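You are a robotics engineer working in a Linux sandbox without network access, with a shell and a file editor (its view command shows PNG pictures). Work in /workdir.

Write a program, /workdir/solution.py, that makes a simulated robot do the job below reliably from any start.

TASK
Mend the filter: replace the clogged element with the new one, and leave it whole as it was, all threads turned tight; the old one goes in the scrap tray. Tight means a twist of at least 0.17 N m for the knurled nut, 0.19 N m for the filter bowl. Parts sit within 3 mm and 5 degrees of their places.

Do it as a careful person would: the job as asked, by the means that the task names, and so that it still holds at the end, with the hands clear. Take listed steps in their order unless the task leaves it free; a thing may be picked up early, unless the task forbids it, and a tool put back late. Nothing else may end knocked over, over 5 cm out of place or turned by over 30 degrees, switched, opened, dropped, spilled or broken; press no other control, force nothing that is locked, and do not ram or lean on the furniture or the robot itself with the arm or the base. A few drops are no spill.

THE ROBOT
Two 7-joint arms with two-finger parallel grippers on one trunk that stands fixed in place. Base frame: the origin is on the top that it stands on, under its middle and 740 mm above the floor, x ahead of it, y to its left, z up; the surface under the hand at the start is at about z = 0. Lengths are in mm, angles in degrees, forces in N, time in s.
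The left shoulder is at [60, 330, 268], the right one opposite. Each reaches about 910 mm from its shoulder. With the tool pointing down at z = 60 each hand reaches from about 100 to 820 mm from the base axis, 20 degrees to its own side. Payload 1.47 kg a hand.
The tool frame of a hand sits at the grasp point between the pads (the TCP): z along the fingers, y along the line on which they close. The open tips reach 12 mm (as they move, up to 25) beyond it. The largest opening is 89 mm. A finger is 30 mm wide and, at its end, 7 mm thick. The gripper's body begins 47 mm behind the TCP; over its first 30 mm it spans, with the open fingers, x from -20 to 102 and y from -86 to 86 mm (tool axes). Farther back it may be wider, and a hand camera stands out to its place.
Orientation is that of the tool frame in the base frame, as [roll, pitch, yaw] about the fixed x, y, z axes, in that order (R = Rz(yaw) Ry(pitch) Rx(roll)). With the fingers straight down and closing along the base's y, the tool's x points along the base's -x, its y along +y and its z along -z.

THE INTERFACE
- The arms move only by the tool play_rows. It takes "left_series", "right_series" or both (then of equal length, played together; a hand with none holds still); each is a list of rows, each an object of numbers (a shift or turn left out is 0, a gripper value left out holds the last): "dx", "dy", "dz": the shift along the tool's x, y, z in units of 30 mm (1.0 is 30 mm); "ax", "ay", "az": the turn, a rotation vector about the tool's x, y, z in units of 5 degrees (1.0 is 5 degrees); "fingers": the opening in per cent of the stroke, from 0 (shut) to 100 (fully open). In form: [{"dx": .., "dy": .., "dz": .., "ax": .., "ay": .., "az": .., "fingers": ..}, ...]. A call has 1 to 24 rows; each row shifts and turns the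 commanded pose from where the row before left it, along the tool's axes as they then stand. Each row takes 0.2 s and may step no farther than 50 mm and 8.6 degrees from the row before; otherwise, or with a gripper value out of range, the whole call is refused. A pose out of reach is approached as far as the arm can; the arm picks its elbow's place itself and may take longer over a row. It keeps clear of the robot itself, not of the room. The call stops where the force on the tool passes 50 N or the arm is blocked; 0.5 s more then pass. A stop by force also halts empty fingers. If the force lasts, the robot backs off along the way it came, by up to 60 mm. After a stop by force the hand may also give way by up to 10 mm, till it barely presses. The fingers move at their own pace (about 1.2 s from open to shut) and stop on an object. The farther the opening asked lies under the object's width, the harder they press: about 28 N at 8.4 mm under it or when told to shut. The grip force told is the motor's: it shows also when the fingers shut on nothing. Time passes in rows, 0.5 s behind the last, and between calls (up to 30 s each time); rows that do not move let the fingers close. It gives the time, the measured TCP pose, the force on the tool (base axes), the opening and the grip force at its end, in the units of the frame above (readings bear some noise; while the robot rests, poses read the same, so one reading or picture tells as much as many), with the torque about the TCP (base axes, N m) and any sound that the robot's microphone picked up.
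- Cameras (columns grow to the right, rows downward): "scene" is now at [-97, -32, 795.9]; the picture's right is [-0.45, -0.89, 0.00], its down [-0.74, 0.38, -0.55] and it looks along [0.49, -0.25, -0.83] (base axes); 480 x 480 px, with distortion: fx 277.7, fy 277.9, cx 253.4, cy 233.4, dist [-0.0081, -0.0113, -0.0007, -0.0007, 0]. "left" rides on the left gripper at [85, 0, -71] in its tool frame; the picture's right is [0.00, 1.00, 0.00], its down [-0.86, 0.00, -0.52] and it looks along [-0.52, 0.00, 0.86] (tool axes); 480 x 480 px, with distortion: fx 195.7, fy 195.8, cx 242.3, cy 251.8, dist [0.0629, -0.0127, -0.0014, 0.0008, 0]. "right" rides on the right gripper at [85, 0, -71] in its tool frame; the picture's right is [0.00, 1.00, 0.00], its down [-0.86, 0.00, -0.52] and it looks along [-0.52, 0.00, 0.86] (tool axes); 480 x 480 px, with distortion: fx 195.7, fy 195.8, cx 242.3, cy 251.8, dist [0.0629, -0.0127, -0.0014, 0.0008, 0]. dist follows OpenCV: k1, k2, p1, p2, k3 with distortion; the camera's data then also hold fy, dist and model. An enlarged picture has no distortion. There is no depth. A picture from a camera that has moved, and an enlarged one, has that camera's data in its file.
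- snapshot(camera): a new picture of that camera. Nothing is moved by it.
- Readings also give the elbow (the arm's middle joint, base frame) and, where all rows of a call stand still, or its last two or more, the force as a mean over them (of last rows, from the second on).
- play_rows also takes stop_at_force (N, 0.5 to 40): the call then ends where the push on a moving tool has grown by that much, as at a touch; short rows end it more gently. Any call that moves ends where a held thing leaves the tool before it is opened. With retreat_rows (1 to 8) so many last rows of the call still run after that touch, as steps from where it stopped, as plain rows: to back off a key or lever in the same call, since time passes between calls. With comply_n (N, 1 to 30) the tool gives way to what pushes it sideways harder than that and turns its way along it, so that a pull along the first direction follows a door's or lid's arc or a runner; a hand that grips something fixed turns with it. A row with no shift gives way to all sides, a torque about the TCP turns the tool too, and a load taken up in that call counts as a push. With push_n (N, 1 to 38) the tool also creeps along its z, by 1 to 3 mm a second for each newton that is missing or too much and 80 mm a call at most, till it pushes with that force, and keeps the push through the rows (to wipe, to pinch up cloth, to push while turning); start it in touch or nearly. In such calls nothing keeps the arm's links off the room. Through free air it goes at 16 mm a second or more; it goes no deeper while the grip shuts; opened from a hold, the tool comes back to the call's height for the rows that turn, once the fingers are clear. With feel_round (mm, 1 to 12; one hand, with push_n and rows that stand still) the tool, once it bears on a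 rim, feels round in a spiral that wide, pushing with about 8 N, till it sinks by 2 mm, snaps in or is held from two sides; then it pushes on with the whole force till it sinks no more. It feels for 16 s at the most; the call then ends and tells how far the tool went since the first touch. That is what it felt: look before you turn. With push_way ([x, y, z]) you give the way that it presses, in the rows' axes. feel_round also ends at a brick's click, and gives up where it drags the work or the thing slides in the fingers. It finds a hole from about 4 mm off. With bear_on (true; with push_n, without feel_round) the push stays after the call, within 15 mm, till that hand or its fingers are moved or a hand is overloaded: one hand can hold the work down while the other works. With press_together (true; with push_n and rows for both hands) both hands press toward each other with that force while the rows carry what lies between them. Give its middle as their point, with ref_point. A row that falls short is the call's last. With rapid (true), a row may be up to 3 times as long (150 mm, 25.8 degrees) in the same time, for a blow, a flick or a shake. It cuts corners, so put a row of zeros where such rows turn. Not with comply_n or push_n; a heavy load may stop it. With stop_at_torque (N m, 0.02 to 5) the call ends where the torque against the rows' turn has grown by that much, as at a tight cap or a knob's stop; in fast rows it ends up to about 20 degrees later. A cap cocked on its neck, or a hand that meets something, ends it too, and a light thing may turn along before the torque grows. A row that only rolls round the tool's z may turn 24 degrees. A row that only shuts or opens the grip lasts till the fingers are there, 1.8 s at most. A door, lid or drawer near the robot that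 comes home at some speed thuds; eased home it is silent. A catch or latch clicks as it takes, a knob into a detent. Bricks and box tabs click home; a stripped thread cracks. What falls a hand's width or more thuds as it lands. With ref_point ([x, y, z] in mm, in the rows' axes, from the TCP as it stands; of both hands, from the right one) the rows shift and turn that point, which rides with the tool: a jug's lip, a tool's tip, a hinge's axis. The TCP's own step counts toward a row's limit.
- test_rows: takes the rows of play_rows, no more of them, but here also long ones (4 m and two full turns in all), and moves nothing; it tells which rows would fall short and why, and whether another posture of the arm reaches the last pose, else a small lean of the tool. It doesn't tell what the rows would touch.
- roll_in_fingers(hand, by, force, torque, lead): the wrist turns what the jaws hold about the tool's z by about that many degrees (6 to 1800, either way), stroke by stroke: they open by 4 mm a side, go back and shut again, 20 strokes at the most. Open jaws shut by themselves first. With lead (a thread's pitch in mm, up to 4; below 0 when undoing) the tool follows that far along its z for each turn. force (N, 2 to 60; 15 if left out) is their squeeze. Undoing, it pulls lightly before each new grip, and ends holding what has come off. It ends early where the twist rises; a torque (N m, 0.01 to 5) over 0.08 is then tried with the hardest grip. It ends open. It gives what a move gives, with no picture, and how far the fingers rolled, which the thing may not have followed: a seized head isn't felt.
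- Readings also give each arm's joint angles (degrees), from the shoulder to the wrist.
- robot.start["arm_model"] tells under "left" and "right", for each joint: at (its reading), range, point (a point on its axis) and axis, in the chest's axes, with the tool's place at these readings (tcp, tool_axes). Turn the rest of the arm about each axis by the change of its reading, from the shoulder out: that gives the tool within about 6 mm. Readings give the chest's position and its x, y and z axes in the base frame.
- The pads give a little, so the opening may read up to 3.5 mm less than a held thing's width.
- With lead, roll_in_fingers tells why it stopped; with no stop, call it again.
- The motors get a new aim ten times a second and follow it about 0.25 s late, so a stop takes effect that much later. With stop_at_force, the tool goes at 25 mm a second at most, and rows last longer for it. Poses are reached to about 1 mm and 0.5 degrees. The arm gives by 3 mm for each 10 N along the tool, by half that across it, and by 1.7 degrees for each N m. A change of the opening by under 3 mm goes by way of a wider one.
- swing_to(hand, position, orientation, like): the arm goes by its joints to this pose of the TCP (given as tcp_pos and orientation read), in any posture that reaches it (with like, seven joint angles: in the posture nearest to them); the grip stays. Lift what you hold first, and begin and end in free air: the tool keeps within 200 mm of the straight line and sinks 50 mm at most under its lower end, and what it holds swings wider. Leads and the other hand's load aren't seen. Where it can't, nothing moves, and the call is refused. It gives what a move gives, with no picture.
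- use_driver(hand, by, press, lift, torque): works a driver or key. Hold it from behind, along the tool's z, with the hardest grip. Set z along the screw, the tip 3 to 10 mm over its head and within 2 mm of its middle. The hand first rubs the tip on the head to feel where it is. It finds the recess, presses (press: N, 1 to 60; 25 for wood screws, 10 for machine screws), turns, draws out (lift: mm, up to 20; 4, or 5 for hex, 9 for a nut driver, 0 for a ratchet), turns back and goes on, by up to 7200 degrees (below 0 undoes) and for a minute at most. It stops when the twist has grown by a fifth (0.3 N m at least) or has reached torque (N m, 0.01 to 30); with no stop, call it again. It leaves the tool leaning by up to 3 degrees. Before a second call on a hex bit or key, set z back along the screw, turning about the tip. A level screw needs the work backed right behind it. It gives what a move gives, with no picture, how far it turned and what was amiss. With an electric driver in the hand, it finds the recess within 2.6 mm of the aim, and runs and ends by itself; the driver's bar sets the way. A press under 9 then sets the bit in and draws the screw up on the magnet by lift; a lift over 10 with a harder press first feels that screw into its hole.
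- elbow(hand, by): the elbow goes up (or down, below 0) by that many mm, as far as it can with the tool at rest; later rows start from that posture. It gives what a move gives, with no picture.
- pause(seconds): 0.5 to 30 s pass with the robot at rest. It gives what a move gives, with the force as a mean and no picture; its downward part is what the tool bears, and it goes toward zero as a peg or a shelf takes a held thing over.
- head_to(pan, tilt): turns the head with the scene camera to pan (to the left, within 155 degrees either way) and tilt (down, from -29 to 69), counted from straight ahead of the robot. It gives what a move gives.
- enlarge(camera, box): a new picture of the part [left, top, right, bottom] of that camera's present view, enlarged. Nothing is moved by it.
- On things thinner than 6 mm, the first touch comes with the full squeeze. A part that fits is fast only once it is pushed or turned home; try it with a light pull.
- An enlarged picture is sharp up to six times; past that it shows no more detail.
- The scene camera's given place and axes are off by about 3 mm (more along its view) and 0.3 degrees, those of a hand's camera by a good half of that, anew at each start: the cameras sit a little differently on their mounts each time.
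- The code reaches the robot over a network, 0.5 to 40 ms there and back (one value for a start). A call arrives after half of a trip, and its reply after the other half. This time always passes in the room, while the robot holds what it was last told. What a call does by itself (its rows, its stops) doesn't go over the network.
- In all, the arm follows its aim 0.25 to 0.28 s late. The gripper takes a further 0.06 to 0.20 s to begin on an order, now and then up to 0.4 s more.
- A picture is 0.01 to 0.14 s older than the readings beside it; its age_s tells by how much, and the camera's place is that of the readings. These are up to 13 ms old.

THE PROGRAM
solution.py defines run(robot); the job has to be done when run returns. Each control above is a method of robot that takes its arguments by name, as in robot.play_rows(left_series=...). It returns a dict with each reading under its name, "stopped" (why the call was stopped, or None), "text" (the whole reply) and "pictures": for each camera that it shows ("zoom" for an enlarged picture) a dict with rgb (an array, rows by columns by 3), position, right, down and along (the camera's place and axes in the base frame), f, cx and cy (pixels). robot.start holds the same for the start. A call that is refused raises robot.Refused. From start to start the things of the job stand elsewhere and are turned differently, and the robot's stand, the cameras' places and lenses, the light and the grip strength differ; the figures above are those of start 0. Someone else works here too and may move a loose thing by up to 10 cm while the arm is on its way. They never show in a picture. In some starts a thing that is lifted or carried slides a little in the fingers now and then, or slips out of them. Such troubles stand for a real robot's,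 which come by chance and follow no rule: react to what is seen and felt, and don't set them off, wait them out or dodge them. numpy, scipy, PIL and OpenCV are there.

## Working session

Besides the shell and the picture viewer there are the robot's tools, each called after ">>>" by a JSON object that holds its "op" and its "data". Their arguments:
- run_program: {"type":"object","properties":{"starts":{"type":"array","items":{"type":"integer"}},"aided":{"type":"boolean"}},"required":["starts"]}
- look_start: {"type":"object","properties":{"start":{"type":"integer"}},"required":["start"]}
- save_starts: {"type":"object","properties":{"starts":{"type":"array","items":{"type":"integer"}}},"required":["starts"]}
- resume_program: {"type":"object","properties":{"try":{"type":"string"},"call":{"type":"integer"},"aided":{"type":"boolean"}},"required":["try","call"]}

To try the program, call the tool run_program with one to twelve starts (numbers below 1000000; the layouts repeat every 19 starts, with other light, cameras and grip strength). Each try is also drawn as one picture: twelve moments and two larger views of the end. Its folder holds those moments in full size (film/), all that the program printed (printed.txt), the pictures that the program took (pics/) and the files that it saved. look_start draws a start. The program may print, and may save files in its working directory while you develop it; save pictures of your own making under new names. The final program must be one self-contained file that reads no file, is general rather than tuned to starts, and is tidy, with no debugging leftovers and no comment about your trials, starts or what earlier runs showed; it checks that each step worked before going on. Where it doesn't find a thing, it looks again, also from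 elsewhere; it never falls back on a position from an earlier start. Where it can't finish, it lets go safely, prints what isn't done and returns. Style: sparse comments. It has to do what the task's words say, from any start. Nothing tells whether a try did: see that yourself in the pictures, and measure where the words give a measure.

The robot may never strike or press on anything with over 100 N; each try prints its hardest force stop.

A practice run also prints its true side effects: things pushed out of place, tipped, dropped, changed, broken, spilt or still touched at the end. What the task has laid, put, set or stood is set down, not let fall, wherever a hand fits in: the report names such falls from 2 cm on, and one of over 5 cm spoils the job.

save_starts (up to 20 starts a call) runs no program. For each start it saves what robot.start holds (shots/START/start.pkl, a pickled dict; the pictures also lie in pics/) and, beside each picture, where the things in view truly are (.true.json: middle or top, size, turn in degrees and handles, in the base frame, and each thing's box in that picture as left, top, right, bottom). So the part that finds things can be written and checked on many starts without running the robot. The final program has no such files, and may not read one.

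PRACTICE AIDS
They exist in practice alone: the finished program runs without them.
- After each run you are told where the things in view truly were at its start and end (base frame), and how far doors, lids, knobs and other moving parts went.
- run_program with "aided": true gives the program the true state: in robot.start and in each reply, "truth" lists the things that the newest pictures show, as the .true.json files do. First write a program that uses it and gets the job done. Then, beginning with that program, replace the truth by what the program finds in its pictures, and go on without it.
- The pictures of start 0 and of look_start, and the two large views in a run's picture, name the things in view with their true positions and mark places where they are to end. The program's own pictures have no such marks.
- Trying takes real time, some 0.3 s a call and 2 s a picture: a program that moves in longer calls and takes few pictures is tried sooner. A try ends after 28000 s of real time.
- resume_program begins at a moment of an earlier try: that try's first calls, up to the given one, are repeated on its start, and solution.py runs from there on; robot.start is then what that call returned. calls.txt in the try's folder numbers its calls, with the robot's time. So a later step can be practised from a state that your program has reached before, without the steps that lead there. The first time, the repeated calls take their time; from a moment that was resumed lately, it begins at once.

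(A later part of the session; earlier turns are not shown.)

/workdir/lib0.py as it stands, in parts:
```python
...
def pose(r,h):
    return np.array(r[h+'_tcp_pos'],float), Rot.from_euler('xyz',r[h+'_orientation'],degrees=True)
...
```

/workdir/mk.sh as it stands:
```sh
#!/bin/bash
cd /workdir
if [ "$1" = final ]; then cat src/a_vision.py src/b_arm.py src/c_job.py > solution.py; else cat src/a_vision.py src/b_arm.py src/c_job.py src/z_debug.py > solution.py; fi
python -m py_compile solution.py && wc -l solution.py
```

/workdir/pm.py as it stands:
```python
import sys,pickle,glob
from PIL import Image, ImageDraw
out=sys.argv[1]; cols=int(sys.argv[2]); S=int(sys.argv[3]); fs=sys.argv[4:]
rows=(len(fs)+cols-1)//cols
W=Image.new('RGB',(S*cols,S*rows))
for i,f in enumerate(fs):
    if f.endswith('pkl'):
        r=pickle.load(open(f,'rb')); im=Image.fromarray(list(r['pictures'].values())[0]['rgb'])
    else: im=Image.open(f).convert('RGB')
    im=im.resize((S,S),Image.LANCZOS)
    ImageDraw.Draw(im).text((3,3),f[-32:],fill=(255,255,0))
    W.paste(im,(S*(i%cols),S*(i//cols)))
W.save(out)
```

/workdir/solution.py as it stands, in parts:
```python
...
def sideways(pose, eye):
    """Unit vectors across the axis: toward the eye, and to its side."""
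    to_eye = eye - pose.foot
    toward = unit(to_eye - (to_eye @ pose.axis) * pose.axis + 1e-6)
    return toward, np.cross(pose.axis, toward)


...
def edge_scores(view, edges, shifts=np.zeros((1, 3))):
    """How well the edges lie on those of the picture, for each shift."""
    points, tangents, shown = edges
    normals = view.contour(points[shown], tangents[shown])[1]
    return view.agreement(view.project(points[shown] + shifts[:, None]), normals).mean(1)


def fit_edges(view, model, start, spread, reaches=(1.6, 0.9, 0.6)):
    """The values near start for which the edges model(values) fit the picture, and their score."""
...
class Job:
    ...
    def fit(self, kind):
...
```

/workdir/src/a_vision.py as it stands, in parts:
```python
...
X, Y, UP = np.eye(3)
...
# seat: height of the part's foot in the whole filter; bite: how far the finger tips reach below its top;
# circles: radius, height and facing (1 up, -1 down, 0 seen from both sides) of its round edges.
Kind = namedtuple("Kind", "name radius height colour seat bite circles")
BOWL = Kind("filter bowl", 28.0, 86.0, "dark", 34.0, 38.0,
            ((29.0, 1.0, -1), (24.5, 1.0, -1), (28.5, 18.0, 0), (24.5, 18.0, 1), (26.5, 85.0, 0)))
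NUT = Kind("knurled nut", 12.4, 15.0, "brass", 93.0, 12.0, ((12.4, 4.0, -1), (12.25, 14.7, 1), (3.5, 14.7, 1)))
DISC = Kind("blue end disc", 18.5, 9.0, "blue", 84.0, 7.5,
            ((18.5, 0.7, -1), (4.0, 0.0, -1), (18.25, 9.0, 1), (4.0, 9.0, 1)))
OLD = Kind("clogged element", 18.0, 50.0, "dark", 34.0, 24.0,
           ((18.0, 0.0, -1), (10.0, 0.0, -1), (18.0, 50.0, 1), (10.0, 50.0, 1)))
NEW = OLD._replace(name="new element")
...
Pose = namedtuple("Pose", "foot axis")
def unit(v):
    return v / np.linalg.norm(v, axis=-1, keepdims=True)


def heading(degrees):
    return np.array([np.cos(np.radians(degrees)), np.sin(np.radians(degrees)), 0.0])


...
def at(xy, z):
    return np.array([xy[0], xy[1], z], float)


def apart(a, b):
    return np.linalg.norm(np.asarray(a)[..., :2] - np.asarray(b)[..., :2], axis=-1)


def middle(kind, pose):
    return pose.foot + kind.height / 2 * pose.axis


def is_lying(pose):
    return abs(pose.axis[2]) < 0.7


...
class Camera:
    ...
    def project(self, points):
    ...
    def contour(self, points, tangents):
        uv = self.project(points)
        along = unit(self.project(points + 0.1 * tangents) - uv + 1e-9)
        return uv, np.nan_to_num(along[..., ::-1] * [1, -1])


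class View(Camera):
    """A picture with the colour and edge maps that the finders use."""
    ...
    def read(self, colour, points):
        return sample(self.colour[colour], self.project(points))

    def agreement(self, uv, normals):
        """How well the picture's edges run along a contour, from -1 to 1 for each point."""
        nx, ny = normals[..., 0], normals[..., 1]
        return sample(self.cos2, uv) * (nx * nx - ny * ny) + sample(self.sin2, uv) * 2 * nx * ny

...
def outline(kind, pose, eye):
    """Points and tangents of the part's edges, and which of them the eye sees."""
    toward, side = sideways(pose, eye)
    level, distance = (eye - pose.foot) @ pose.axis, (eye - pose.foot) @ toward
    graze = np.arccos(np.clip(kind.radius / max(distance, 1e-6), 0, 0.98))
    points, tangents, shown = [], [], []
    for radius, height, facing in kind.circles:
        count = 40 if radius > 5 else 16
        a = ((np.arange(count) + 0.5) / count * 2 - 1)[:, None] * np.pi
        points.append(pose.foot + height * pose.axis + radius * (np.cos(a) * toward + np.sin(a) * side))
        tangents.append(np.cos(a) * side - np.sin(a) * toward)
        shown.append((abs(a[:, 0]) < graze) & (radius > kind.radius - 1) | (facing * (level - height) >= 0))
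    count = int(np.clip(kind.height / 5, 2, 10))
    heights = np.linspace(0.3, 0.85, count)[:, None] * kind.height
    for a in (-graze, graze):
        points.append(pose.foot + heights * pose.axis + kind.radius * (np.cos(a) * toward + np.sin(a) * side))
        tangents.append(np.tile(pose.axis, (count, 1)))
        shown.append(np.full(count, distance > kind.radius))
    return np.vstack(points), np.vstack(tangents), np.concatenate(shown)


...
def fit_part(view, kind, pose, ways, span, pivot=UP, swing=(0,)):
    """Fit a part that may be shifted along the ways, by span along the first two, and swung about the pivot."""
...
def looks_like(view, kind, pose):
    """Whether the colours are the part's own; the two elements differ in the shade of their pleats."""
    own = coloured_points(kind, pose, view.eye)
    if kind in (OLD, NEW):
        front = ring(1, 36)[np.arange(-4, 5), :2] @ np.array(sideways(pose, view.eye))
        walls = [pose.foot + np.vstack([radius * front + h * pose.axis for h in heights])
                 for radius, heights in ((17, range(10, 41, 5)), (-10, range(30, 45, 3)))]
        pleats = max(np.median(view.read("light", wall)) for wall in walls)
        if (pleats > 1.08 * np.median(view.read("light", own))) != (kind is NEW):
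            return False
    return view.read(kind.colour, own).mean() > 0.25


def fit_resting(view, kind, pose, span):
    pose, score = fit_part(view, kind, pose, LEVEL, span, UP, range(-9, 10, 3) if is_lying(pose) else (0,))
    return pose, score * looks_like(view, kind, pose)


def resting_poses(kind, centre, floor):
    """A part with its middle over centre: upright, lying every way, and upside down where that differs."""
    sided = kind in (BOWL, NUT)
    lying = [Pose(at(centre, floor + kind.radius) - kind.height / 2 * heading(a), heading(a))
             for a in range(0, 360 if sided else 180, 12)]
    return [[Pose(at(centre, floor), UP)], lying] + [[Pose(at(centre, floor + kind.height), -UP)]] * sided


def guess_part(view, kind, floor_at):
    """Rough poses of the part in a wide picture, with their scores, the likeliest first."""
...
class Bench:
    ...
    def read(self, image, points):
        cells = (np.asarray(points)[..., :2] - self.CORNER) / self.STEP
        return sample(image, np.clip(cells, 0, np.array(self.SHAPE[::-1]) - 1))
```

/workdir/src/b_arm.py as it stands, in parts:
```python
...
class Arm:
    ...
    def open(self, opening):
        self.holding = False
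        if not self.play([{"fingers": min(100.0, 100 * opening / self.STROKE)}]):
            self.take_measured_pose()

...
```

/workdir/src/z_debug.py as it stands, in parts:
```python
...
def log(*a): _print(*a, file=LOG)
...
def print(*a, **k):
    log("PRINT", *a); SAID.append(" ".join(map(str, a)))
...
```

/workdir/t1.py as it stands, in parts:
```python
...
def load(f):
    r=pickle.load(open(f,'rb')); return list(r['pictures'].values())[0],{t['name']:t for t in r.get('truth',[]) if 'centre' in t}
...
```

>>> {"op": "run_program", "data": {"starts": [4,5,6,8,10], "aided": true}}

```text
start 4: the program ran to its end; ended at 391 s after 295 calls; force stops 0; side effects: filter disc on the floor; picture: runs/022_start4/film.png
truly, at the start (base frame, mm): new element middle [264.0, -64.0, 25.0], turned -146.0 degrees; blue end disc middle [335.0, -205.0, 89.0], turned -90.0 degrees; knurled nut middle [335.0, -205.0, 101.0], turned -90.0 degrees; filter bowl middle [335.0, -205.0, 77.0], turned -90.0 degrees; clogged element middle [335.0, -205.0, 59.0], turned -90.0 degrees; scrap tray top [325.0, -395.0, 4.0], turned -90.0 degrees; scrap tray middle [325.0, -395.0, 15.0], turned -90.0 degrees; leaflet middle [511.0, -258.0, 133.0], turned -88.0 degrees
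truly, at the end (base frame, mm): new element middle [202.0, 20.0, 25.0], turned 34.0 degrees; blue end disc middle [-351.0, -460.0, -721.0], turned 59.0 degrees; knurled nut middle [309.0, -130.0, 8.0], turned -3.0 degrees; filter bowl middle [313.0, 24.0, 29.0], turned -143.0 degrees; clogged element middle [166.0, -28.0, 18.0], turned 28.0 degrees; scrap tray top [325.0, -395.0, 4.0], turned -90.0 degrees; green plug middle [227.0, 221.0, 6.0], turned 180.0 degrees; yellow plug middle [367.0, 199.0, 6.0], turned -180.0 degrees; purple plug middle [296.0, 251.0, 7.0], turned -180.0 degrees; leaflet middle [511.0, -258.0, 133.0], turned -88.0 degrees; red plug middle [262.0, 281.0, 6.0], turned 180.0 degrees; blue plug middle [331.0, 299.0, 7.0], turned -180.0 degrees; wiring chart middle [624.0, 465.0, 133.0], turned -90.0 degrees; scrap tray middle [325.0, -395.0, 15.0], turned -90.0 degrees
filter 45.0 161 moved 42 z 29.0 tilt 91; a place is out of the arm's reach; knurle -75.0 143 moved 158 z 8.0 tilt 0; a place is out of the arm's reach; blue e -75.0 143 moved 670 z -721.0 tilt 90; clogge 50.0 170 moved 19 z 18.0 tilt 90; a place is out of the arm's reach; new el 50.0 170 moved 39 z 25.0 tilt 0;

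start 5: the program ran to its end; ended at 402 s after 312 calls; force stops 0; side effects: none; picture: runs/022_start5/film.png
truly, at the start (base frame, mm): new element middle [192.0, -104.0, 25.0], turned -103.0 degrees; blue end disc middle [285.0, -155.0, 89.0], turned -90.0 degrees; knurled nut middle [285.0, -155.0, 101.0], turned -90.0 degrees; filter bowl middle [285.0, -155.0, 77.0], turned -90.0 degrees; clogged element middle [285.0, -155.0, 59.0], turned -90.0 degrees; scrap tray top [275.0, -345.0, 4.0], turned -90.0 degrees; leaflet middle [516.0, -230.0, 133.0], turned -102.0 degrees; scrap tray middle [275.0, -345.0, 15.0], turned -90.0 degrees; yellow plug middle [317.0, 249.0, 6.0], turned -180.0 degrees
truly, at the end (base frame, mm): new element middle [163.0, 25.0, 25.0], turned -161.0 degrees; blue end disc middle [367.0, -4.0, 5.0], turned -145.0 degrees; knurled nut middle [306.0, -82.0, 8.0], turned 126.0 degrees; filter bowl middle [318.0, 68.0, 28.0], turned -94.0 degrees; clogged element middle [244.0, -20.0, 25.0], turned 28.0 degrees; scrap tray top [275.0, -345.0, 4.0], turned -90.0 degrees; leaflet middle [516.0, -230.0, 133.0], turned -102.0 degrees; yellow plug middle [317.0, 249.0, 6.0], turned -180.0 degrees; scrap tray middle [275.0, -345.0, 15.0], turned -90.0 degrees; green plug middle [177.0, 271.0, 6.0], turned 180.0 degrees; purple plug middle [246.0, 301.0, 7.0], turned -180.0 degrees; wiring chart middle [574.0, 515.0, 133.0], turned -90.0 degrees; red plug middle [212.0, 331.0, 6.0], turned 180.0 degrees; blue plug middle [281.0, 349.0, 7.0], turned -180.0 degrees
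filter 45.0 161 moved 44 z 29.0 tilt 91; a place is out of the arm's reach; knurle -75.0 143 moved 78 z 8.0 tilt 180; blue e -75.0 143 moved 53 z 5.0 tilt 180; clogge 50.0 170 moved 20 z 25.0 tilt 0; new el 50.0 170 moved 12 z 25.0 tilt 0;

start 6: the program ran to its end; ended at 401 s after 313 calls; force stops 0; side effects: none; picture: runs/022_start6/film.png
truly, at the start (base frame, mm): new element middle [278.0, -61.0, 25.0], turned -157.0 degrees; blue end disc middle [335.0, -205.0, 89.0], turned -90.0 degrees; knurled nut middle [335.0, -205.0, 101.0], turned -90.0 degrees; filter bowl middle [335.0, -205.0, 77.0], turned -90.0 degrees; clogged element middle [335.0, -205.0, 59.0], turned -90.0 degrees; scrap tray top [325.0, -395.0, 4.0], turned -90.0 degrees; scrap tray middle [325.0, -395.0, 15.0], turned -90.0 degrees; leaflet middle [511.0, -239.0, 133.0], turned -88.0 degrees; yellow plug middle [367.0, 199.0, 6.0], turned -180.0 degrees
truly, at the end (base frame, mm): new element middle [193.0, -82.0, 25.0], turned -159.0 degrees; blue end disc middle [381.0, -67.0, 5.0], turned -123.0 degrees; knurled nut middle [398.0, -115.0, 8.0], turned 46.0 degrees; filter bowl middle [194.0, 49.0, 29.0], turned -50.0 degrees; clogged element middle [343.0, 27.0, 18.0], turned 8.0 degrees; scrap tray top [325.0, -395.0, 4.0], turned -90.0 degrees; leaflet middle [511.0, -239.0, 133.0], turned -88.0 degrees; green plug middle [227.0, 221.0, 6.0], turned 180.0 degrees; scrap tray middle [325.0, -395.0, 15.0], turned -90.0 degrees; yellow plug middle [367.0, 199.0, 6.0], turned -180.0 degrees; purple plug middle [296.0, 251.0, 7.0], turned -180.0 degrees; blue plug middle [331.0, 299.0, 7.0], turned -180.0 degrees; wiring chart middle [624.0,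 465.0, 133.0], turned -90.0 degrees; red plug middle [262.0, 281.0, 6.0], turned 180.0 degrees
filter 45.0 161 moved 39 z 29.0 tilt 91; a place is out of the arm's reach; knurle -75.0 143 moved 67 z 8.0 tilt 180; a place is out of the arm's reach; blue e -75.0 143 moved 72 z 5.0 tilt 0; clogge 50.0 170 moved 22 z 18.0 tilt 90; new el 50.0 170 moved 14 z 25.0 tilt 0;

start 8: the program ran to its end; ended at 409 s after 318 calls; force stops 0; side effects: none; picture: runs/022_start8/film.png
truly, at the start (base frame, mm): new element middle [376.0, -77.0, 25.0], turned 7.0 degrees; blue end disc middle [335.0, -155.0, 89.0], turned -90.0 degrees; knurled nut middle [335.0, -155.0, 101.0], turned -90.0 degrees; filter bowl middle [335.0, -155.0, 77.0], turned -90.0 degrees; clogged element middle [335.0, -155.0, 59.0], turned -90.0 degrees; scrap tray top [325.0, -345.0, 4.0], turned -90.0 degrees; leaflet middle [577.0, -97.0, 133.0], turned -89.0 degrees; scrap tray middle [325.0, -345.0, 15.0], turned -90.0 degrees; yellow plug middle [367.0, 249.0, 6.0], turned -180.0 degrees
truly, at the end (base frame, mm): new element middle [446.0, -1.0, 25.0], turned 61.0 degrees; blue end disc middle [271.0, -104.0, 5.0], turned -123.0 degrees; knurled nut middle [345.0, -6.0, 8.0], turned -88.0 degrees; filter bowl middle [239.0, 40.0, 29.0], turned -81.0 degrees; clogged element middle [208.0, -88.0, 25.0], turned 31.0 degrees; scrap tray top [325.0, -345.0, 4.0], turned -90.0 degrees; leaflet middle [577.0, -97.0, 133.0], turned -89.0 degrees; scrap tray middle [325.0, -345.0, 15.0], turned -90.0 degrees; yellow plug middle [367.0, 249.0, 6.0], turned -180.0 degrees; blue plug middle [331.0, 349.0, 7.0], turned -180.0 degrees; green plug middle [227.0, 271.0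, 6.0], turned 180.0 degrees; purple plug middle [296.0, 301.0, 7.0], turned -180.0 degrees; red plug middle [262.0, 331.0, 6.0], turned 180.0 degrees
filter 45.0 161 moved 35 z 29.0 tilt 91; a place is out of the arm's reach; knurle -75.0 143 moved 23 z 8.0 tilt 180; a place is out of the arm's reach; blue e -75.0 143 moved 63 z 5.0 tilt 0; clogge 50.0 170 moved 18 z 25.0 tilt 0; new el 50.0 170 moved 22 z 25.0 tilt 0;

start 10: the program ran to its end; ended at 497 s after 377 calls; force stops 0; side effects: none; picture: runs/022_start10/film.png
truly, at the start (base frame, mm): new element middle [191.0, 5.0, 25.0], turned -139.0 degrees; blue end disc middle [285.0, -155.0, 89.0], turned -90.0 degrees; knurled nut middle [285.0, -155.0, 101.0], turned -90.0 degrees; filter bowl middle [285.0, -155.0, 77.0], turned -90.0 degrees; clogged element middle [285.0, -155.0, 59.0], turned -90.0 degrees; scrap tray top [275.0, -345.0, 4.0], turned -90.0 degrees; scrap tray middle [275.0, -345.0, 15.0], turned -90.0 degrees; leaflet middle [540.0, -142.0, 133.0], turned -92.0 degrees
truly, at the end (base frame, mm): new element middle [388.0, -77.0, 25.0], turned -151.0 degrees; blue end disc middle [174.0, 23.0, 18.0], turned 128.0 degrees; knurled nut middle [440.0, 56.0, 13.0], turned 69.0 degrees; filter bowl middle [270.0, 105.0, 28.0], turned 47.0 degrees; clogged element middle [303.0, -32.0, 25.0], turned -12.0 degrees; scrap tray top [275.0, -345.0, 4.0], turned -90.0 degrees; leaflet middle [540.0, -142.0, 133.0], turned -92.0 degrees; scrap tray middle [275.0, -345.0, 15.0], turned -90.0 degrees; yellow plug middle [317.0, 249.0, 6.0], turned -180.0 degrees; wiring chart middle [574.0, 515.0, 133.0], turned -90.0 degrees; blue plug middle [281.0, 349.0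, 7.0], turned -180.0 degrees
filter 45.0 161 moved 39 z 29.0 tilt 91; a place is out of the arm's reach; knurle -75.0 143 moved 144 z 13.0 tilt 90; blue e -75.0 143 moved 119 z 19.0 tilt 90; clogge 50.0 170 moved 20 z 25.0 tilt 0; new el 50.0 170 moved 22 z 25.0 tilt 0;
```

```bash
cd /workdir && cat > shots_of.py <<'EOF'
import re,sys,os
def shots(run):
    out=[]
    for l in open(f'runs/{run}/log.txt'):
        m=re.match(r'SHOT (.*) (\d+)',l)
        if m: out.append((m.group(1),int(m.group(2))))
    return out
if __name__=='__main__':
    for spec in sys.argv[1:]:
        run,name,i=spec.split(':'); n=[n for k,n in shots(run) if name in k][int(i)]
        print(f'runs/{run}/p{n+1:04d}.pkl')
EOF
python pm.py pics/v1.png 4 300 $(python shots_of.py 022_start5:nut:0 022_start5:nut:1 022_start5:disc:0 022_start10:disc:0 022_start10:nut:0 022_start4:clog:0 022_start6:clog:1 022_start5:new:1 022_start4:bowl:0 022_start5:bowl:1 022_start6:bowl:2 022_start10:bowl:0)
```

```text
(no output)
```

View /workdir/pics/v1.png

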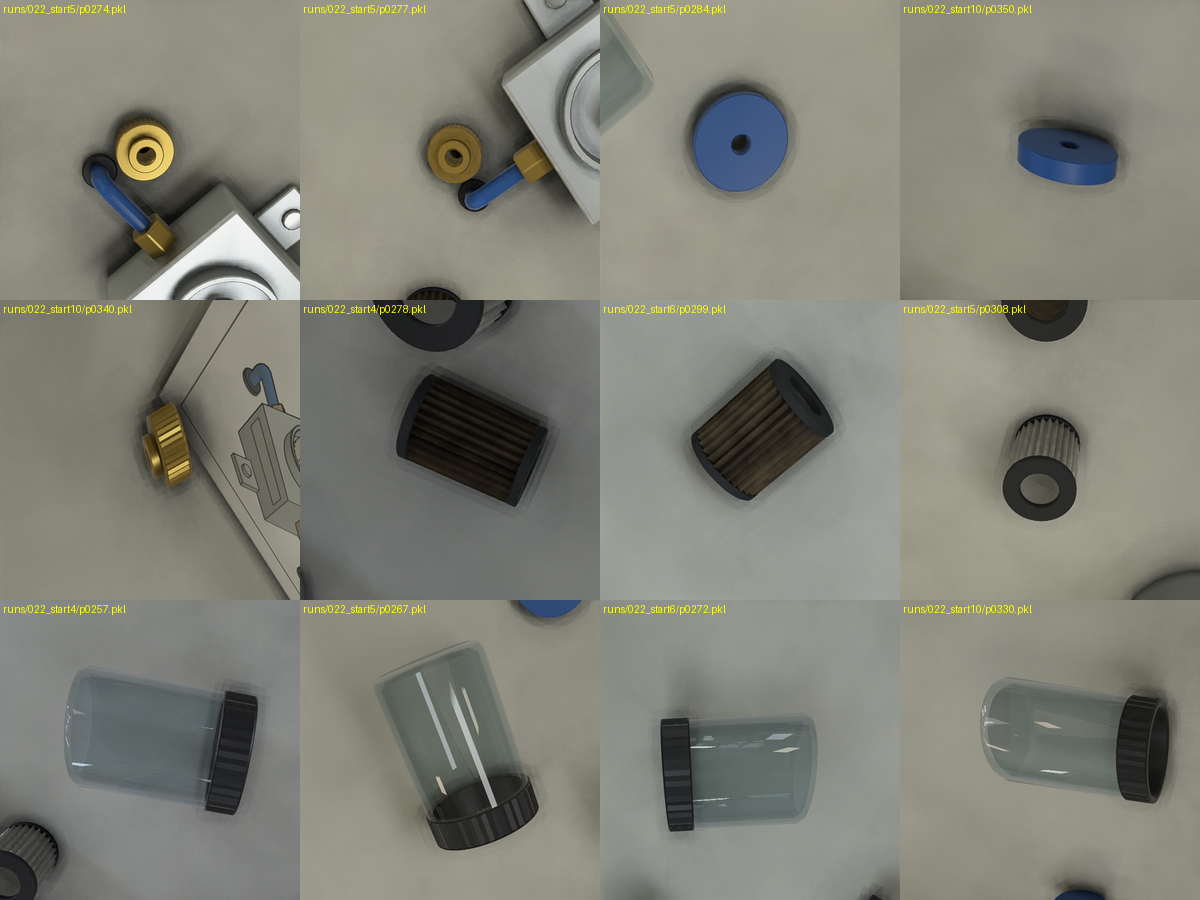

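```bash
cd /workdir && python - <<'EOF'
s=open('src/a_vision.py').read()
s=s.replace('''NUT = Kind("knurled nut", 12.4, 15.0, "brass", 93.0, 12.0, ((12.4, 4.0, -1), (12.25, 14.7, 1), (3.5, 14.7, 1)))
''','''NUT = Kind("knurled nut", 12.4, 15.0, "brass", 93.0, 12.0,
           ((6.9, 0.0, -1), (3.5, 0.0, -1), (12.4, 4.0, -1), (12.25, 14.7, 1), (3.5, 14.7, 1)))
''')
s=s.replace('''        pleats = max(np.median(view.read("light", wall)) for wall in walls)
        if (pleats > 1.08 * np.median(view.read("light", own))) != (kind is NEW):
            return False
''','''        pleats = max(np.median(view.read("light", wall)) for wall in walls)
        if (pleats > 1.08 * np.median(view.read("light", own))) != (kind is NEW):
            return False
        if is_lying(pose) and view.agreement(*view.contour(walls[0], pose.axis)).mean() < 0.25:
            return False
''')
s=s.replace('''    lying = [Pose(at(centre, floor + kind.radius) - kind.height / 2 * heading(a), heading(a))
             for a in range(0, 360 if sided else 180, 12)]
    return [[Pose(at(centre, floor), UP)], lying] + [[Pose(at(centre, floor + kind.height), -UP)]] * sided
''','''    lying = [[Pose(at(centre, floor + kind.radius) - kind.height / 2 * heading(a), heading(a))
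              for a in range(start, start + 60, 12)] for start in range(0, 360 if sided else 180, 60)]
    return [[Pose(at(centre, floor), UP)]] + lying + [[Pose(at(centre, floor + kind.height), -UP)]] * sided
''')
s=s.replace('''def resting_poses(kind, centre, floor):''','''def best_resting(view, kind, guesses):
    """Of the guesses, the pose that explains the most edges, and its score."""
    fits = [fit_resting(view, kind, guess, 6) for guess in guesses]
    return max(fits, key=lambda fit: (fit[1] - 0.4) * outline(kind, fit[0], view.eye)[2].sum())


def resting_poses(kind, centre, floor):''')
open('src/a_vision.py','w').write(s)
EOF
./mk.sh final
cat > t6.py <<'EOF'
import sys,pickle,time,numpy as np
from multiprocessing import Pool
import solution as S
from solution import *
from shots_of import shots
K={k.name:k for k in (BOWL,NUT,DISC,OLD,NEW)}
def cls(p): return 'L' if is_lying(p) else 'U' if p.axis[2]>0 else 'F'
def one(a):
    run,name,n=a; kind=K[name]
    try: w=pickle.load(open(f'runs/{run}/p{n:04d}.pkl','rb')); z=pickle.load(open(f'runs/{run}/p{n+1:04d}.pkl','rb'))
    except FileNotFoundError: return ''
    t=[t for t in w['truth']+z['truth'] if t['name']==name]
    if not t: return ''
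    t=t[0]; c=np.array(t['centre']); tc='U' if t['tilt']<30 else 'L' if t['tilt']<120 else 'F'
    t0=time.process_time()
    v=View(w['pictures']['right']); zv=View(z['pictures']['zoom'],v.white)
    floor=lambda xy: 0.0 if 60<xy[0]<560 and -600<xy[1]<200 else None
    g=[(p,s) for p,s in guess_part(v,kind,floor) if s>0.2]
    near=[p for p,s in g if apart(middle(kind,p),c)<30]
    rank=[i for i,(p,s) in enumerate(g) if apart(middle(kind,p),c)<30][:1]
    if not near: return f'{run[4:]} {name[:8]} {n} {tc} NO GUESS {v.project(c).round()}'
    p,s=best_resting(zv,kind,near)
    ok=(cls(p)==tc or (tc=='F' and cls(p)=='U' and kind not in (NUT,BOWL))) and s>0.5 and apart(middle(kind,p),c)<4
    other=[]
    for k in K.values():
        if k is not kind:
            gg=[q for q,ss in guess_part(v,k,floor) if ss>0.2 and apart(middle(k,q),c)<30]
            if gg:
                q,ss=best_resting(zv,k,gg)
                if ss>0.4: other.append((k.name[:5],cls(q),round(ss,2)))
    line=f'{run[4:]} {name[:8]} {n} {tc} -> {cls(p)} {s:.2f} err {apart(middle(kind,p),c):.1f} rank {rank} {other} {"" if ok else "BAD"}'
    return line if not ok or other or rank[0]>0 or s<0.65 or len(sys.argv)>1 else 'ok'
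jobs=[(r,k,n) for r in [f'022_start{i}' for i in (4,5,6,8,10)] for k,n in shots(r)]
with Pool(8) as P: out=P.map(one,jobs)
print('\n'.join(l for l in out if l and l!='ok')); print(out.count('ok'),'ok')
EOF
nproc; time OMP_NUM_THREADS=1 python t6.py
```

```text
1185 solution.py
2
start4 filter b 256 L -> L 0.52 err 1.5 rank [1] [] 
start4 filter b 259 L -> L 0.45 err 1.8 rank [0] [] BAD
start4 filter b 263 L -> L 0.53 err 0.7 rank [0] [] 
start4 knurled  274 U -> U 0.94 err 1.9 rank [0] [('blue ', 'L', np.float64(0.45))] 
start4 clogged  277 L -> L 0.77 err 1.1 rank [1] [('knurl', 'L', np.float64(0.45))] 
start4 clogged  280 L -> L 0.72 err 2.0 rank [1] [('knurl', 'L', np.float64(0.42))] 
start4 clogged  284 L -> L 0.73 err 1.3 rank [1] [('knurl', 'L', np.float64(0.58))] 
start5 filter b 263 L -> L 0.51 err 3.4 rank [0] [] 
start5 filter b 266 L -> L 0.49 err 2.5 rank [0] [] BAD
start5 filter b 270 L -> L 0.46 err 2.5 rank [0] [] BAD
start5 knurled  273 F -> F 0.94 err 2.0 rank [0] [('blue ', 'L', np.float64(0.45))] 
start5 knurled  276 F -> F 0.90 err 1.1 rank [0] [('new e', 'U', np.float64(0.41))] 
start5 knurled  280 F -> F 0.94 err 1.6 rank [0] [('blue ', 'L', np.float64(0.5)), ('new e', 'U', np.float64(0.42))] 
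start5 clogged  297 U -> U 0.91 err 1.8 rank [0] [('knurl', 'U', np.float64(0.41))] 
start5 new elem 304 U -> U 0.88 err 2.8 rank [1] [] 
start5 new elem 307 U -> U 0.87 err 1.6 rank [1] [] 
start5 new elem 311 U -> U 0.84 err 1.7 rank [1] [] 
start6 filter b 264 L -> L 0.48 err 2.8 rank [0] [] BAD
start6 filter b 267 L -> L 0.43 err 1.2 rank [0] [] BAD
start6 filter b 271 L -> L 0.62 err 4.4 rank [0] [] BAD
start6 clogged  298 L -> L 0.00 err 10.0 rank [1] [('new e', 'L', np.float64(0.77))] BAD
start6 clogged  302 L -> L 0.80 err 2.9 rank [1] [] 
start8 filter b 269 L -> L 0.46 err 0.6 rank [0] [] BAD
start8 filter b 272 L -> L 0.48 err 3.1 rank [0] [] BAD
start8 filter b 276 L -> L 0.50 err 2.9 rank [0] [] BAD
start8 knurled  282 F -> F 0.89 err 4.0 rank [0] [] BAD
start8 new elem 310 U -> U 0.80 err 2.9 rank [1] [] 
start8 new elem 313 U -> U 0.82 err 3.9 rank [1] [] 
start8 new elem 317 U -> U 0.69 err 1.9 rank [1] [] 
start10 filter b 329 L -> L 0.53 err 1.2 rank [1] [] 
start10 filter b 332 L -> L 0.62 err 0.6 rank [0] [] 
start10 filter b 336 L -> L 0.51 err 2.4 rank [0] [] 
start10 knurled  339 L -> U 0.48 err 1.1 rank [0] [] BAD
start10 knurled  342 L -> U 0.43 err 2.9 rank [0] [] BAD
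start10 new elem 369 U -> U 0.81 err 0.3 rank [1] [] 
start10 new elem 376 U -> U 0.87 err 1.0 rank [1] [] 
36 ok
real	9m9.079s
user	17m59.605s
sys	0m2.507s
```

```bash
cd /workdir && cat > t7.py <<'EOF'
import sys,pickle,time,numpy as np,cv2
from solution import *
K={k.name:k for k in (BOWL,NUT,DISC,OLD,NEW)}
ims=[]
for spec in sys.argv[1:]:
    run,name,n=spec.split(':'); n=int(n); kind=[k for k in K.values() if name in k.name][0]
    w=pickle.load(open(f'runs/{run}/p{n:04d}.pkl','rb')); z=pickle.load(open(f'runs/{run}/p{n+1:04d}.pkl','rb'))
    t=[t for t in w['truth']+z['truth'] if t['name']==kind.name][0]; c=np.array(t['centre'])
    v=View(w['pictures']['right']); zv=View(z['pictures']['zoom'],v.white)
    t0=time.process_time()
    g=[p for p,s in guess_part(v,kind,lambda xy: 0.0 if apart(xy,c)<60 else None) if s>0.2 and apart(middle(kind,p),c)<30]
    t1=time.process_time()
    p,s=best_resting(zv,kind,g)
    print(spec,len(g),round(s,2),p.axis.round(2),round(t1-t0,1),round(time.process_time()-t1,1))
    im=cv2.resize(z['pictures']['zoom']['rgb'],None,fx=1.25,fy=1.25,interpolation=cv2.INTER_CUBIC)
    pts,tan,sh=outline(kind,p,zv.eye); uv,nr=zv.contour(pts,tan); ag=zv.agreement(uv,nr)
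    for u,a in zip(uv[sh],ag[sh]): cv2.circle(im,tuple(np.round((u+0.5)*1.25-0.5).astype(int)),2,(0,255,0) if a>0.5 else (255,0,0),-1)
    ims.append(im)
while len(ims)%2: ims.append(ims[0]*0)
cv2.imwrite('pics/v1.png',np.vstack([np.hstack(ims[i:i+2]) for i in range(0,len(ims),2)])[:,:,::-1])
EOF
python t7.py 022_start4:bowl:259 022_start6:bowl:267 022_start8:bowl:269 022_start10:nut:339
```

```text
022_start4:bowl:259 3 0.45 [-0.7   0.71  0.  ] 0.6 0.8
022_start6:bowl:267 2 0.43 [0.79 0.61 0.  ] 0.5 0.5
022_start8:bowl:269 3 0.46 [0.99 0.15 0.  ] 0.6 1.1
022_start10:nut:339 8 0.48 [0. 0. 1.] 0.3 2.2
```

View /workdir/pics/v1.png

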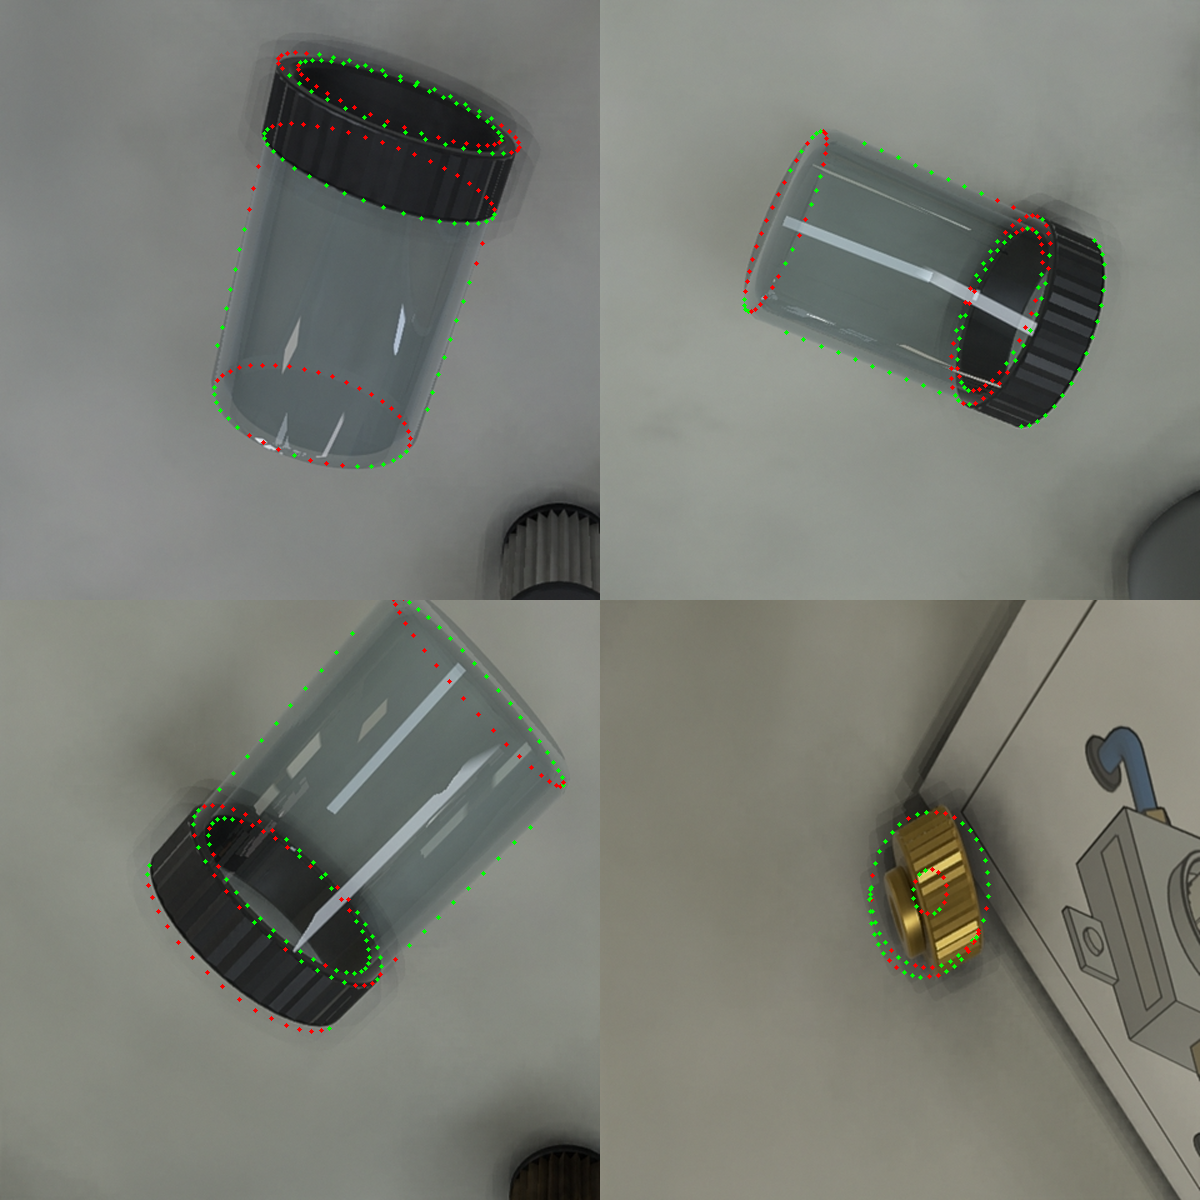

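```bash
cd /workdir && cat > t8.py <<'EOF'
import sys,pickle,time,numpy as np,cv2
from solution import *
from shots_of import shots
import matplotlib; matplotlib.use('Agg'); import matplotlib.pyplot as plt
kind=BOWL._replace(circles=((29.0,0.3,-1),(28.7,16.0,2),(27.5,84,2)))
data=[]
for run in [f'022_start{i}' for i in (4,5,6,8,10)]:
  for name,n in shots(run):
    if 'bowl' not in name: continue
    w=pickle.load(open(f'runs/{run}/p{n:04d}.pkl','rb')); z=pickle.load(open(f'runs/{run}/p{n+1:04d}.pkl','rb'))
    t=[t for t in w['truth']+z['truth'] if t['name']==BOWL.name][0]; c=np.array(t['centre'])
    v=View(w['pictures']['right']); zv=View(z['pictures']['zoom'],v.white)
    g=[p for p,s in guess_part(v,BOWL,lambda xy: 0.0 if apart(xy,c)<60 else None) if s>0.2 and apart(middle(BOWL,p),c)<30]
    data.append((zv,best_resting(zv,BOWL,g)[0]))
pickle.dump(data,open('/tmp/bowls.pkl','wb'))
EOF
python t8.py && cat > t9.py <<'EOF'
import pickle,numpy as np
from solution import *
import matplotlib; matplotlib.use('Agg'); import matplotlib.pyplot as plt
data=pickle.load(open('/tmp/bowls.pkl','rb'))
R=np.arange(20,32,0.25); H=np.r_[np.arange(-4,24,0.25),np.arange(76,90,0.25)]
maps={}
for zv,p in data:
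    # align along the axis on the ring's foot, near half
    toward,side=sideways(p,zv.eye); level=(zv.eye-p.foot)@p.axis
    def ag(p,r,h,a):
        a=a[:,None]; pts=p.foot+h[...,None,None]*p.axis+r[...,None,None]*(np.cos(a)*toward+np.sin(a)*side)
        tan=np.broadcast_to(np.cos(a)*side-np.sin(a)*toward,pts.shape)
        return zv.agreement(*zv.contour(pts,tan)).mean(-1)
    near=np.linspace(-1.3,1.3,20); far=near+np.pi
    hs=np.arange(-3,4,0.1); h0=hs[np.argmax(ag(p,np.full(len(hs),29.0),hs,near))]
    p=Pose(p.foot+h0*p.axis,p.axis)
    hh,rr=np.meshgrid(H,R)
    for nm,a in (('near',near),('far',far)):
        maps.setdefault((nm,'eye below' if level<10 else 'eye above'),[]).append(ag(p,rr,hh,a))
f,ax=plt.subplots(4,1,figsize=(11,10))
for x,(k,m) in zip(ax,maps.items()):
    x.imshow(np.mean(m,0),origin='lower',vmin=0,vmax=0.9,aspect='auto'); x.set_title(f'{k} {len(m)}')
    x.set_xticks(range(0,len(H),8)); x.set_xticklabels(H[::8].astype(int)); x.set_yticks(range(0,len(R),8)); x.set_yticklabels(R[::8])
plt.tight_layout(); plt.savefig('pics/v1.png',dpi=80)
EOF
python t9.py
```

```text
Traceback (most recent call last):
  File "/workdir/t8.py", line 4, in <module>
    import matplotlib; matplotlib.use('Agg'); import matplotlib.pyplot as plt
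    ^^^^^^^^^^^^^^^^^
ModuleNotFoundError: No module named 'matplotlib'
python3.13: can't open file '/workdir/t9.py': [Errno 2] No such file or directory
```

```bash
cd /workdir && sed -i '/matplotlib/d' t8.py && python t8.py; cat > t9.py <<'EOF'
import pickle,numpy as np
from solution import *
data=pickle.load(open('/tmp/bowls.pkl','rb'))
R=np.arange(20,32,0.25); H=np.r_[np.arange(-4,24,0.25),np.arange(76,90,0.25)]
maps={}
for zv,p in data:
    toward,side=sideways(p,zv.eye); level=(zv.eye-p.foot)@p.axis
    def ag(p,r,h,a):
        a=a[:,None]; pts=p.foot+h[...,None,None]*p.axis+r[...,None,None]*(np.cos(a)*toward+np.sin(a)*side)
        tan=np.broadcast_to(np.cos(a)*side-np.sin(a)*toward,pts.shape)
        return zv.agreement(*zv.contour(pts,tan)).mean(-1)
    near=np.linspace(-1.45,1.45,24); far=near+np.pi
    hs=np.arange(-3,4,0.1); h0=hs[np.argmax(ag(p,np.full(len(hs),29.0),hs,near))]
    p=Pose(p.foot+h0*p.axis,p.axis)
    hh,rr=np.meshgrid(H,R)
    for nm,a in (('near',near),('far',far)):
        maps.setdefault((nm,'eye below' if level<10 else 'eye above'),[]).append(ag(p,rr,hh,a))
for k,m in maps.items():
    M=ndimage.gaussian_filter(np.mean(m,0),0.7); pk=np.argwhere((M==ndimage.maximum_filter(M,7))&(M>0.25))
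    print(k,len(m),sorted([(float(H[j]),float(R[i]),round(float(M[i,j]),2)) for i,j in pk]))
EOF
python t9.py
```

```text
('near', 'eye above') 11 [(0.0, 29.0, 0.95), (15.25, 24.75, 0.73), (15.75, 28.25, 0.68), (85.0, 24.5, 0.36), (86.5, 20.0, 0.47)]
('far', 'eye above') 11 [(15.25, 28.75, 0.58), (15.5, 24.75, 0.62), (17.75, 23.75, 0.35), (20.0, 20.5, 0.36), (20.0, 21.75, 0.37), (21.0, 31.0, 0.27), (21.75, 23.0, 0.37), (82.5, 22.75, 0.68), (84.75, 25.75, 0.41)]
('near', 'eye below') 4 [(0.0, 28.75, 0.71), (1.5, 24.75, 0.87), (16.25, 28.75, 0.94), (83.0, 22.25, 0.76), (85.0, 25.75, 0.87)]
('far', 'eye below') 4 [(-4.0, 23.75, 0.72), (-4.0, 31.75, 0.6), (-2.75, 31.5, 0.57), (-0.5, 25.75, 0.97), (0.0, 28.0, 0.98)]
```

```bash
cd /workdir && python - <<'EOF'
s=open('src/a_vision.py').read()
s=s.replace('((29.0, 1.0, -1), (24.5, 1.0, -1), (28.5, 18.0, 0), (24.5, 18.0, 1), (26.5, 85.0, 0)))','((29.0, 0.3, -1), (25.0, 0.5, -1), (28.6, 16.0, 1), (24.7, 15.7, 1), (26.2, 85.0, 1)))')
s=s.replace("(radius > kind.radius - 1)","(radius > kind.radius - 2)")
s=s.replace("facing (1 up, -1 down, 0 seen from both sides)","facing (1 up, -1 down)")
open('src/a_vision.py','w').write(s)
EOF
./mk.sh final; cat > t10.py <<'EOF'
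import re,pickle,numpy as np,sys
from solution import *
old=BOWL._replace(circles=((29.0, 1.0, -1), (24.5, 1.0, -1), (28.5, 18.0, 0), (24.5, 18.0, 1), (26.5, 85.0, 0)))
num=r'[-\d.]+'
for run in ['020_start0','020_start12','020_start18','022_start5']:
    L=open(f'runs/{run}/log.txt').read().split('\n')
    mount=np.array(re.findall(num,[l for l in L if 'mount' in l][0].split('mount')[1]),float)
    for i,l in enumerate(L):
        if 'fit filter bowl' in l and 'enlarge' in L[i-1]:
            n=int(L[i-1].split()[0]); z=pickle.load(open(f'runs/{run}/p{n:04d}.pkl','rb'))
            v=np.array(re.findall(num,l),float); ax=unit(v[3:6]); p=Pose(v[:3]-43*ax,ax)
            c=np.array([t for t in z['truth'] if t['name']==BOWL.name][0]['centre'])
            zv=View(z['pictures']['zoom'],None,mount); out=[]
            for k in (old,BOWL):
                q,s=fit_part(zv,k,p,np.eye(3),2,zv.axes[0]); out.append(f'{s:.2f} {(middle(k,q)-c).round(1)} {np.degrees(np.arccos(q.axis[2])):.1f}')
            print(run[4:],n,*out,sep=' | ')
EOF
python t10.py
```

```text
1185 solution.py
start0 | 63 | 0.52 [ 0.1  0.8 -0.1] 0.5 | 0.51 [0.  1.1 0.5] 1.0
start0 | 72 | 0.73 [-0.2  1.   0.3] 0.2 | 0.74 [-0.2  1.   0.4] 1.2
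start0 | 74 | 0.76 [ 0.4  0.7 -0.2] 0.2 | 0.75 [0.4 0.6 0. ] 1.0
start0 | 76 | 0.74 [ 0.3  1.1 -0.1] 0.1 | 0.71 [0.3 1.  0.1] 0.9
start0 | 428 | 0.72 [0.5 0.5 0.3] 0.1 | 0.66 [0.5 0.6 1.7] 0.5
start0 | 433 | 0.74 [ 0.4  0.6 -0.3] 0.2 | 0.72 [0.7 0.8 0.8] 0.6
start0 | 437 | 0.76 [ 0.8  0.5 -0.2] 0.2 | 0.70 [0.8 0.4 0.1] 0.6
start0 | 443 | 0.64 [-0.   0.4  0.3] 1.2 | 0.72 [-0.1  0.3  0.5] 0.6
start0 | 446 | 0.52 [-0.2  0.9 -0.3] 0.1 | 0.54 [-0.3  1.2  0.3] 0.4
start0 | 449 | 0.49 [-0.2  0.9  0.1] 0.3 | 0.48 [-0.3  1.2  0.8] 0.9
start0 | 492 | 0.62 [ 0.5  0.4 -0.4] 0.1 | 0.58 [ 0.2  0.3 -0.1] 0.1
start12 | 64 | 0.53 [ 0.6 -0.1 -1.3] 0.5 | 0.51 [ 0.6  0.  -1. ] 0.7
start12 | 73 | 0.74 [ 0.  -0.2 -1.2] 0.2 | 0.74 [ 0.  -0.2 -0.5] 1.1
start12 | 75 | 0.69 [ 0.3  0.2 -1.6] 0.5 | 0.71 [ 0.2 -0.3 -1.5] 0.6
start12 | 77 | 0.75 [ 0.6  0.2 -1.1] 0.2 | 0.68 [ 0.7  0.3 -0.8] 1.2
start18 | 63 | 0.45 [-0.1  0.7 -0.5] 0.3 | 0.45 [-0.3  0.9 -0.1] 0.6
start18 | 71 | 0.72 [ 0.3  1.3 -0.5] 0.0 | 0.75 [ 0.2  1.2 -0. ] 0.9
start18 | 73 | 0.78 [ 0.4  0.7 -0.8] 0.1 | 0.77 [ 0.3  0.6 -0.5] 0.8
start18 | 75 | 0.72 [-0.   1.  -0.9] 0.1 | 0.72 [-0.1  0.9 -0.4] 0.7
start5 | 63 | 0.46 [-0.5  1.  -1. ] 0.4 | 0.46 [-0.9  1.3 -0.4] 0.8
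```

```bash
cd /workdir && cat > t10.py <<'EOF'
import re,pickle,numpy as np,sys
from solution import *
old=BOWL._replace(circles=((29.0, 1.0, -1), (24.5, 1.0, -1), (28.5, 18.0, 0), (24.5, 18.0, 1), (26.5, 85.0, 0)))
num=r'[-\d.]+'
up=[]
for run in ['020_start0','020_start12','020_start18','022_start5']:
    L=open(f'runs/{run}/log.txt').read().split('\n')
    mount=np.array(re.findall(num,[l for l in L if 'mount' in l][0].split('mount')[1]),float)
    for i,l in enumerate(L):
        if 'fit filter bowl' in l and 'enlarge' in L[i-1]:
            n=int(L[i-1].split()[0]); z=pickle.load(open(f'runs/{run}/p{n:04d}.pkl','rb'))
            v=np.array(re.findall(num,l),float); p=Pose(v[:3]-43*UP,UP)
            up.append((View(z['pictures']['zoom'],None,mount),p))
ly=pickle.load(open('/tmp/bowls.pkl','rb'))
C=[[29,1,-1],[25,0.8,-1],[28.6,17,1],[24.7,17,1],[26.2,85.5,1]]
def K(C): return BOWL._replace(circles=tuple(map(tuple,C)))
for it in range(3):
    k=K(C)
    U=[(v,fit_edges(v,lambda x:outline(k,Pose(x,UP),v.eye),p.foot,np.full(3,3.0))) for v,p in up]
    up=[(v,Pose(f[0],UP)) for v,f in U]
    Lf=[(v,fit_part(v,k,p,np.eye(3),2)) for v,p in ly]; ly=[(v,f[0]) for v,f in Lf]
    print(np.round(C,2).tolist(),'up %.2f ly %.2f min %.2f'%(np.mean([f[1] for v,f in U]),np.mean([f[1] for v,f in Lf]),np.min([f[1] for v,f in Lf])))
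    for i,c in enumerate(C):
        best=[]
        for dr in np.arange(-1,1.1,.25):
            for dh in np.arange(-1.5,1.6,.5):
                k1=K([[c[0]+dr,c[1]+dh,c[2]]])
                def sc(v,p):
                    e=[x[:40] for x in outline(k1,p,v.eye)]
                    return edge_scores(v,e)[0] if e[2].any() else np.nan
                a,b=np.nanmean([sc(*x) for x in up]+[np.nan]),np.nanmean([sc(*x) for x in ly])
                best.append((np.nan_to_num(a)+b,c[0]+dr,c[1]+dh,a,b))
        b=max(best); C[i]=[b[1],b[2],c[2]]
        if it==2: print(np.round(b,2))
EOF
python -W ignore t10.py
```

```text
[[29.0, 1.0, -1.0], [25.0, 0.8, -1.0], [28.6, 17.0, 1.0], [24.7, 17.0, 1.0], [26.2, 85.5, 1.0]] up 0.63 ly 0.67 min 0.51
[[29.25, 1.5, -1.0], [24.5, 1.8, -1.0], [28.35, 17.0, 1.0], [25.2, 16.5, 1.0], [26.45, 85.5, 1.0]] up 0.69 ly 0.71 min 0.56
[[29.25, 1.5, -1.0], [24.5, 1.8, -1.0], [28.35, 17.0, 1.0], [25.2, 16.5, 1.0], [26.45, 85.5, 1.0]] up 0.68 ly 0.71 min 0.56
[ 1.81 29.25  1.5   0.91  0.9 ]
[ 0.78 24.5   1.8    nan  0.78]
[ 1.53 28.35 17.    0.79  0.74]
[ 1.32 25.2  16.5   0.66  0.66]
[ 1.14 26.45 85.5   0.51  0.63]
```

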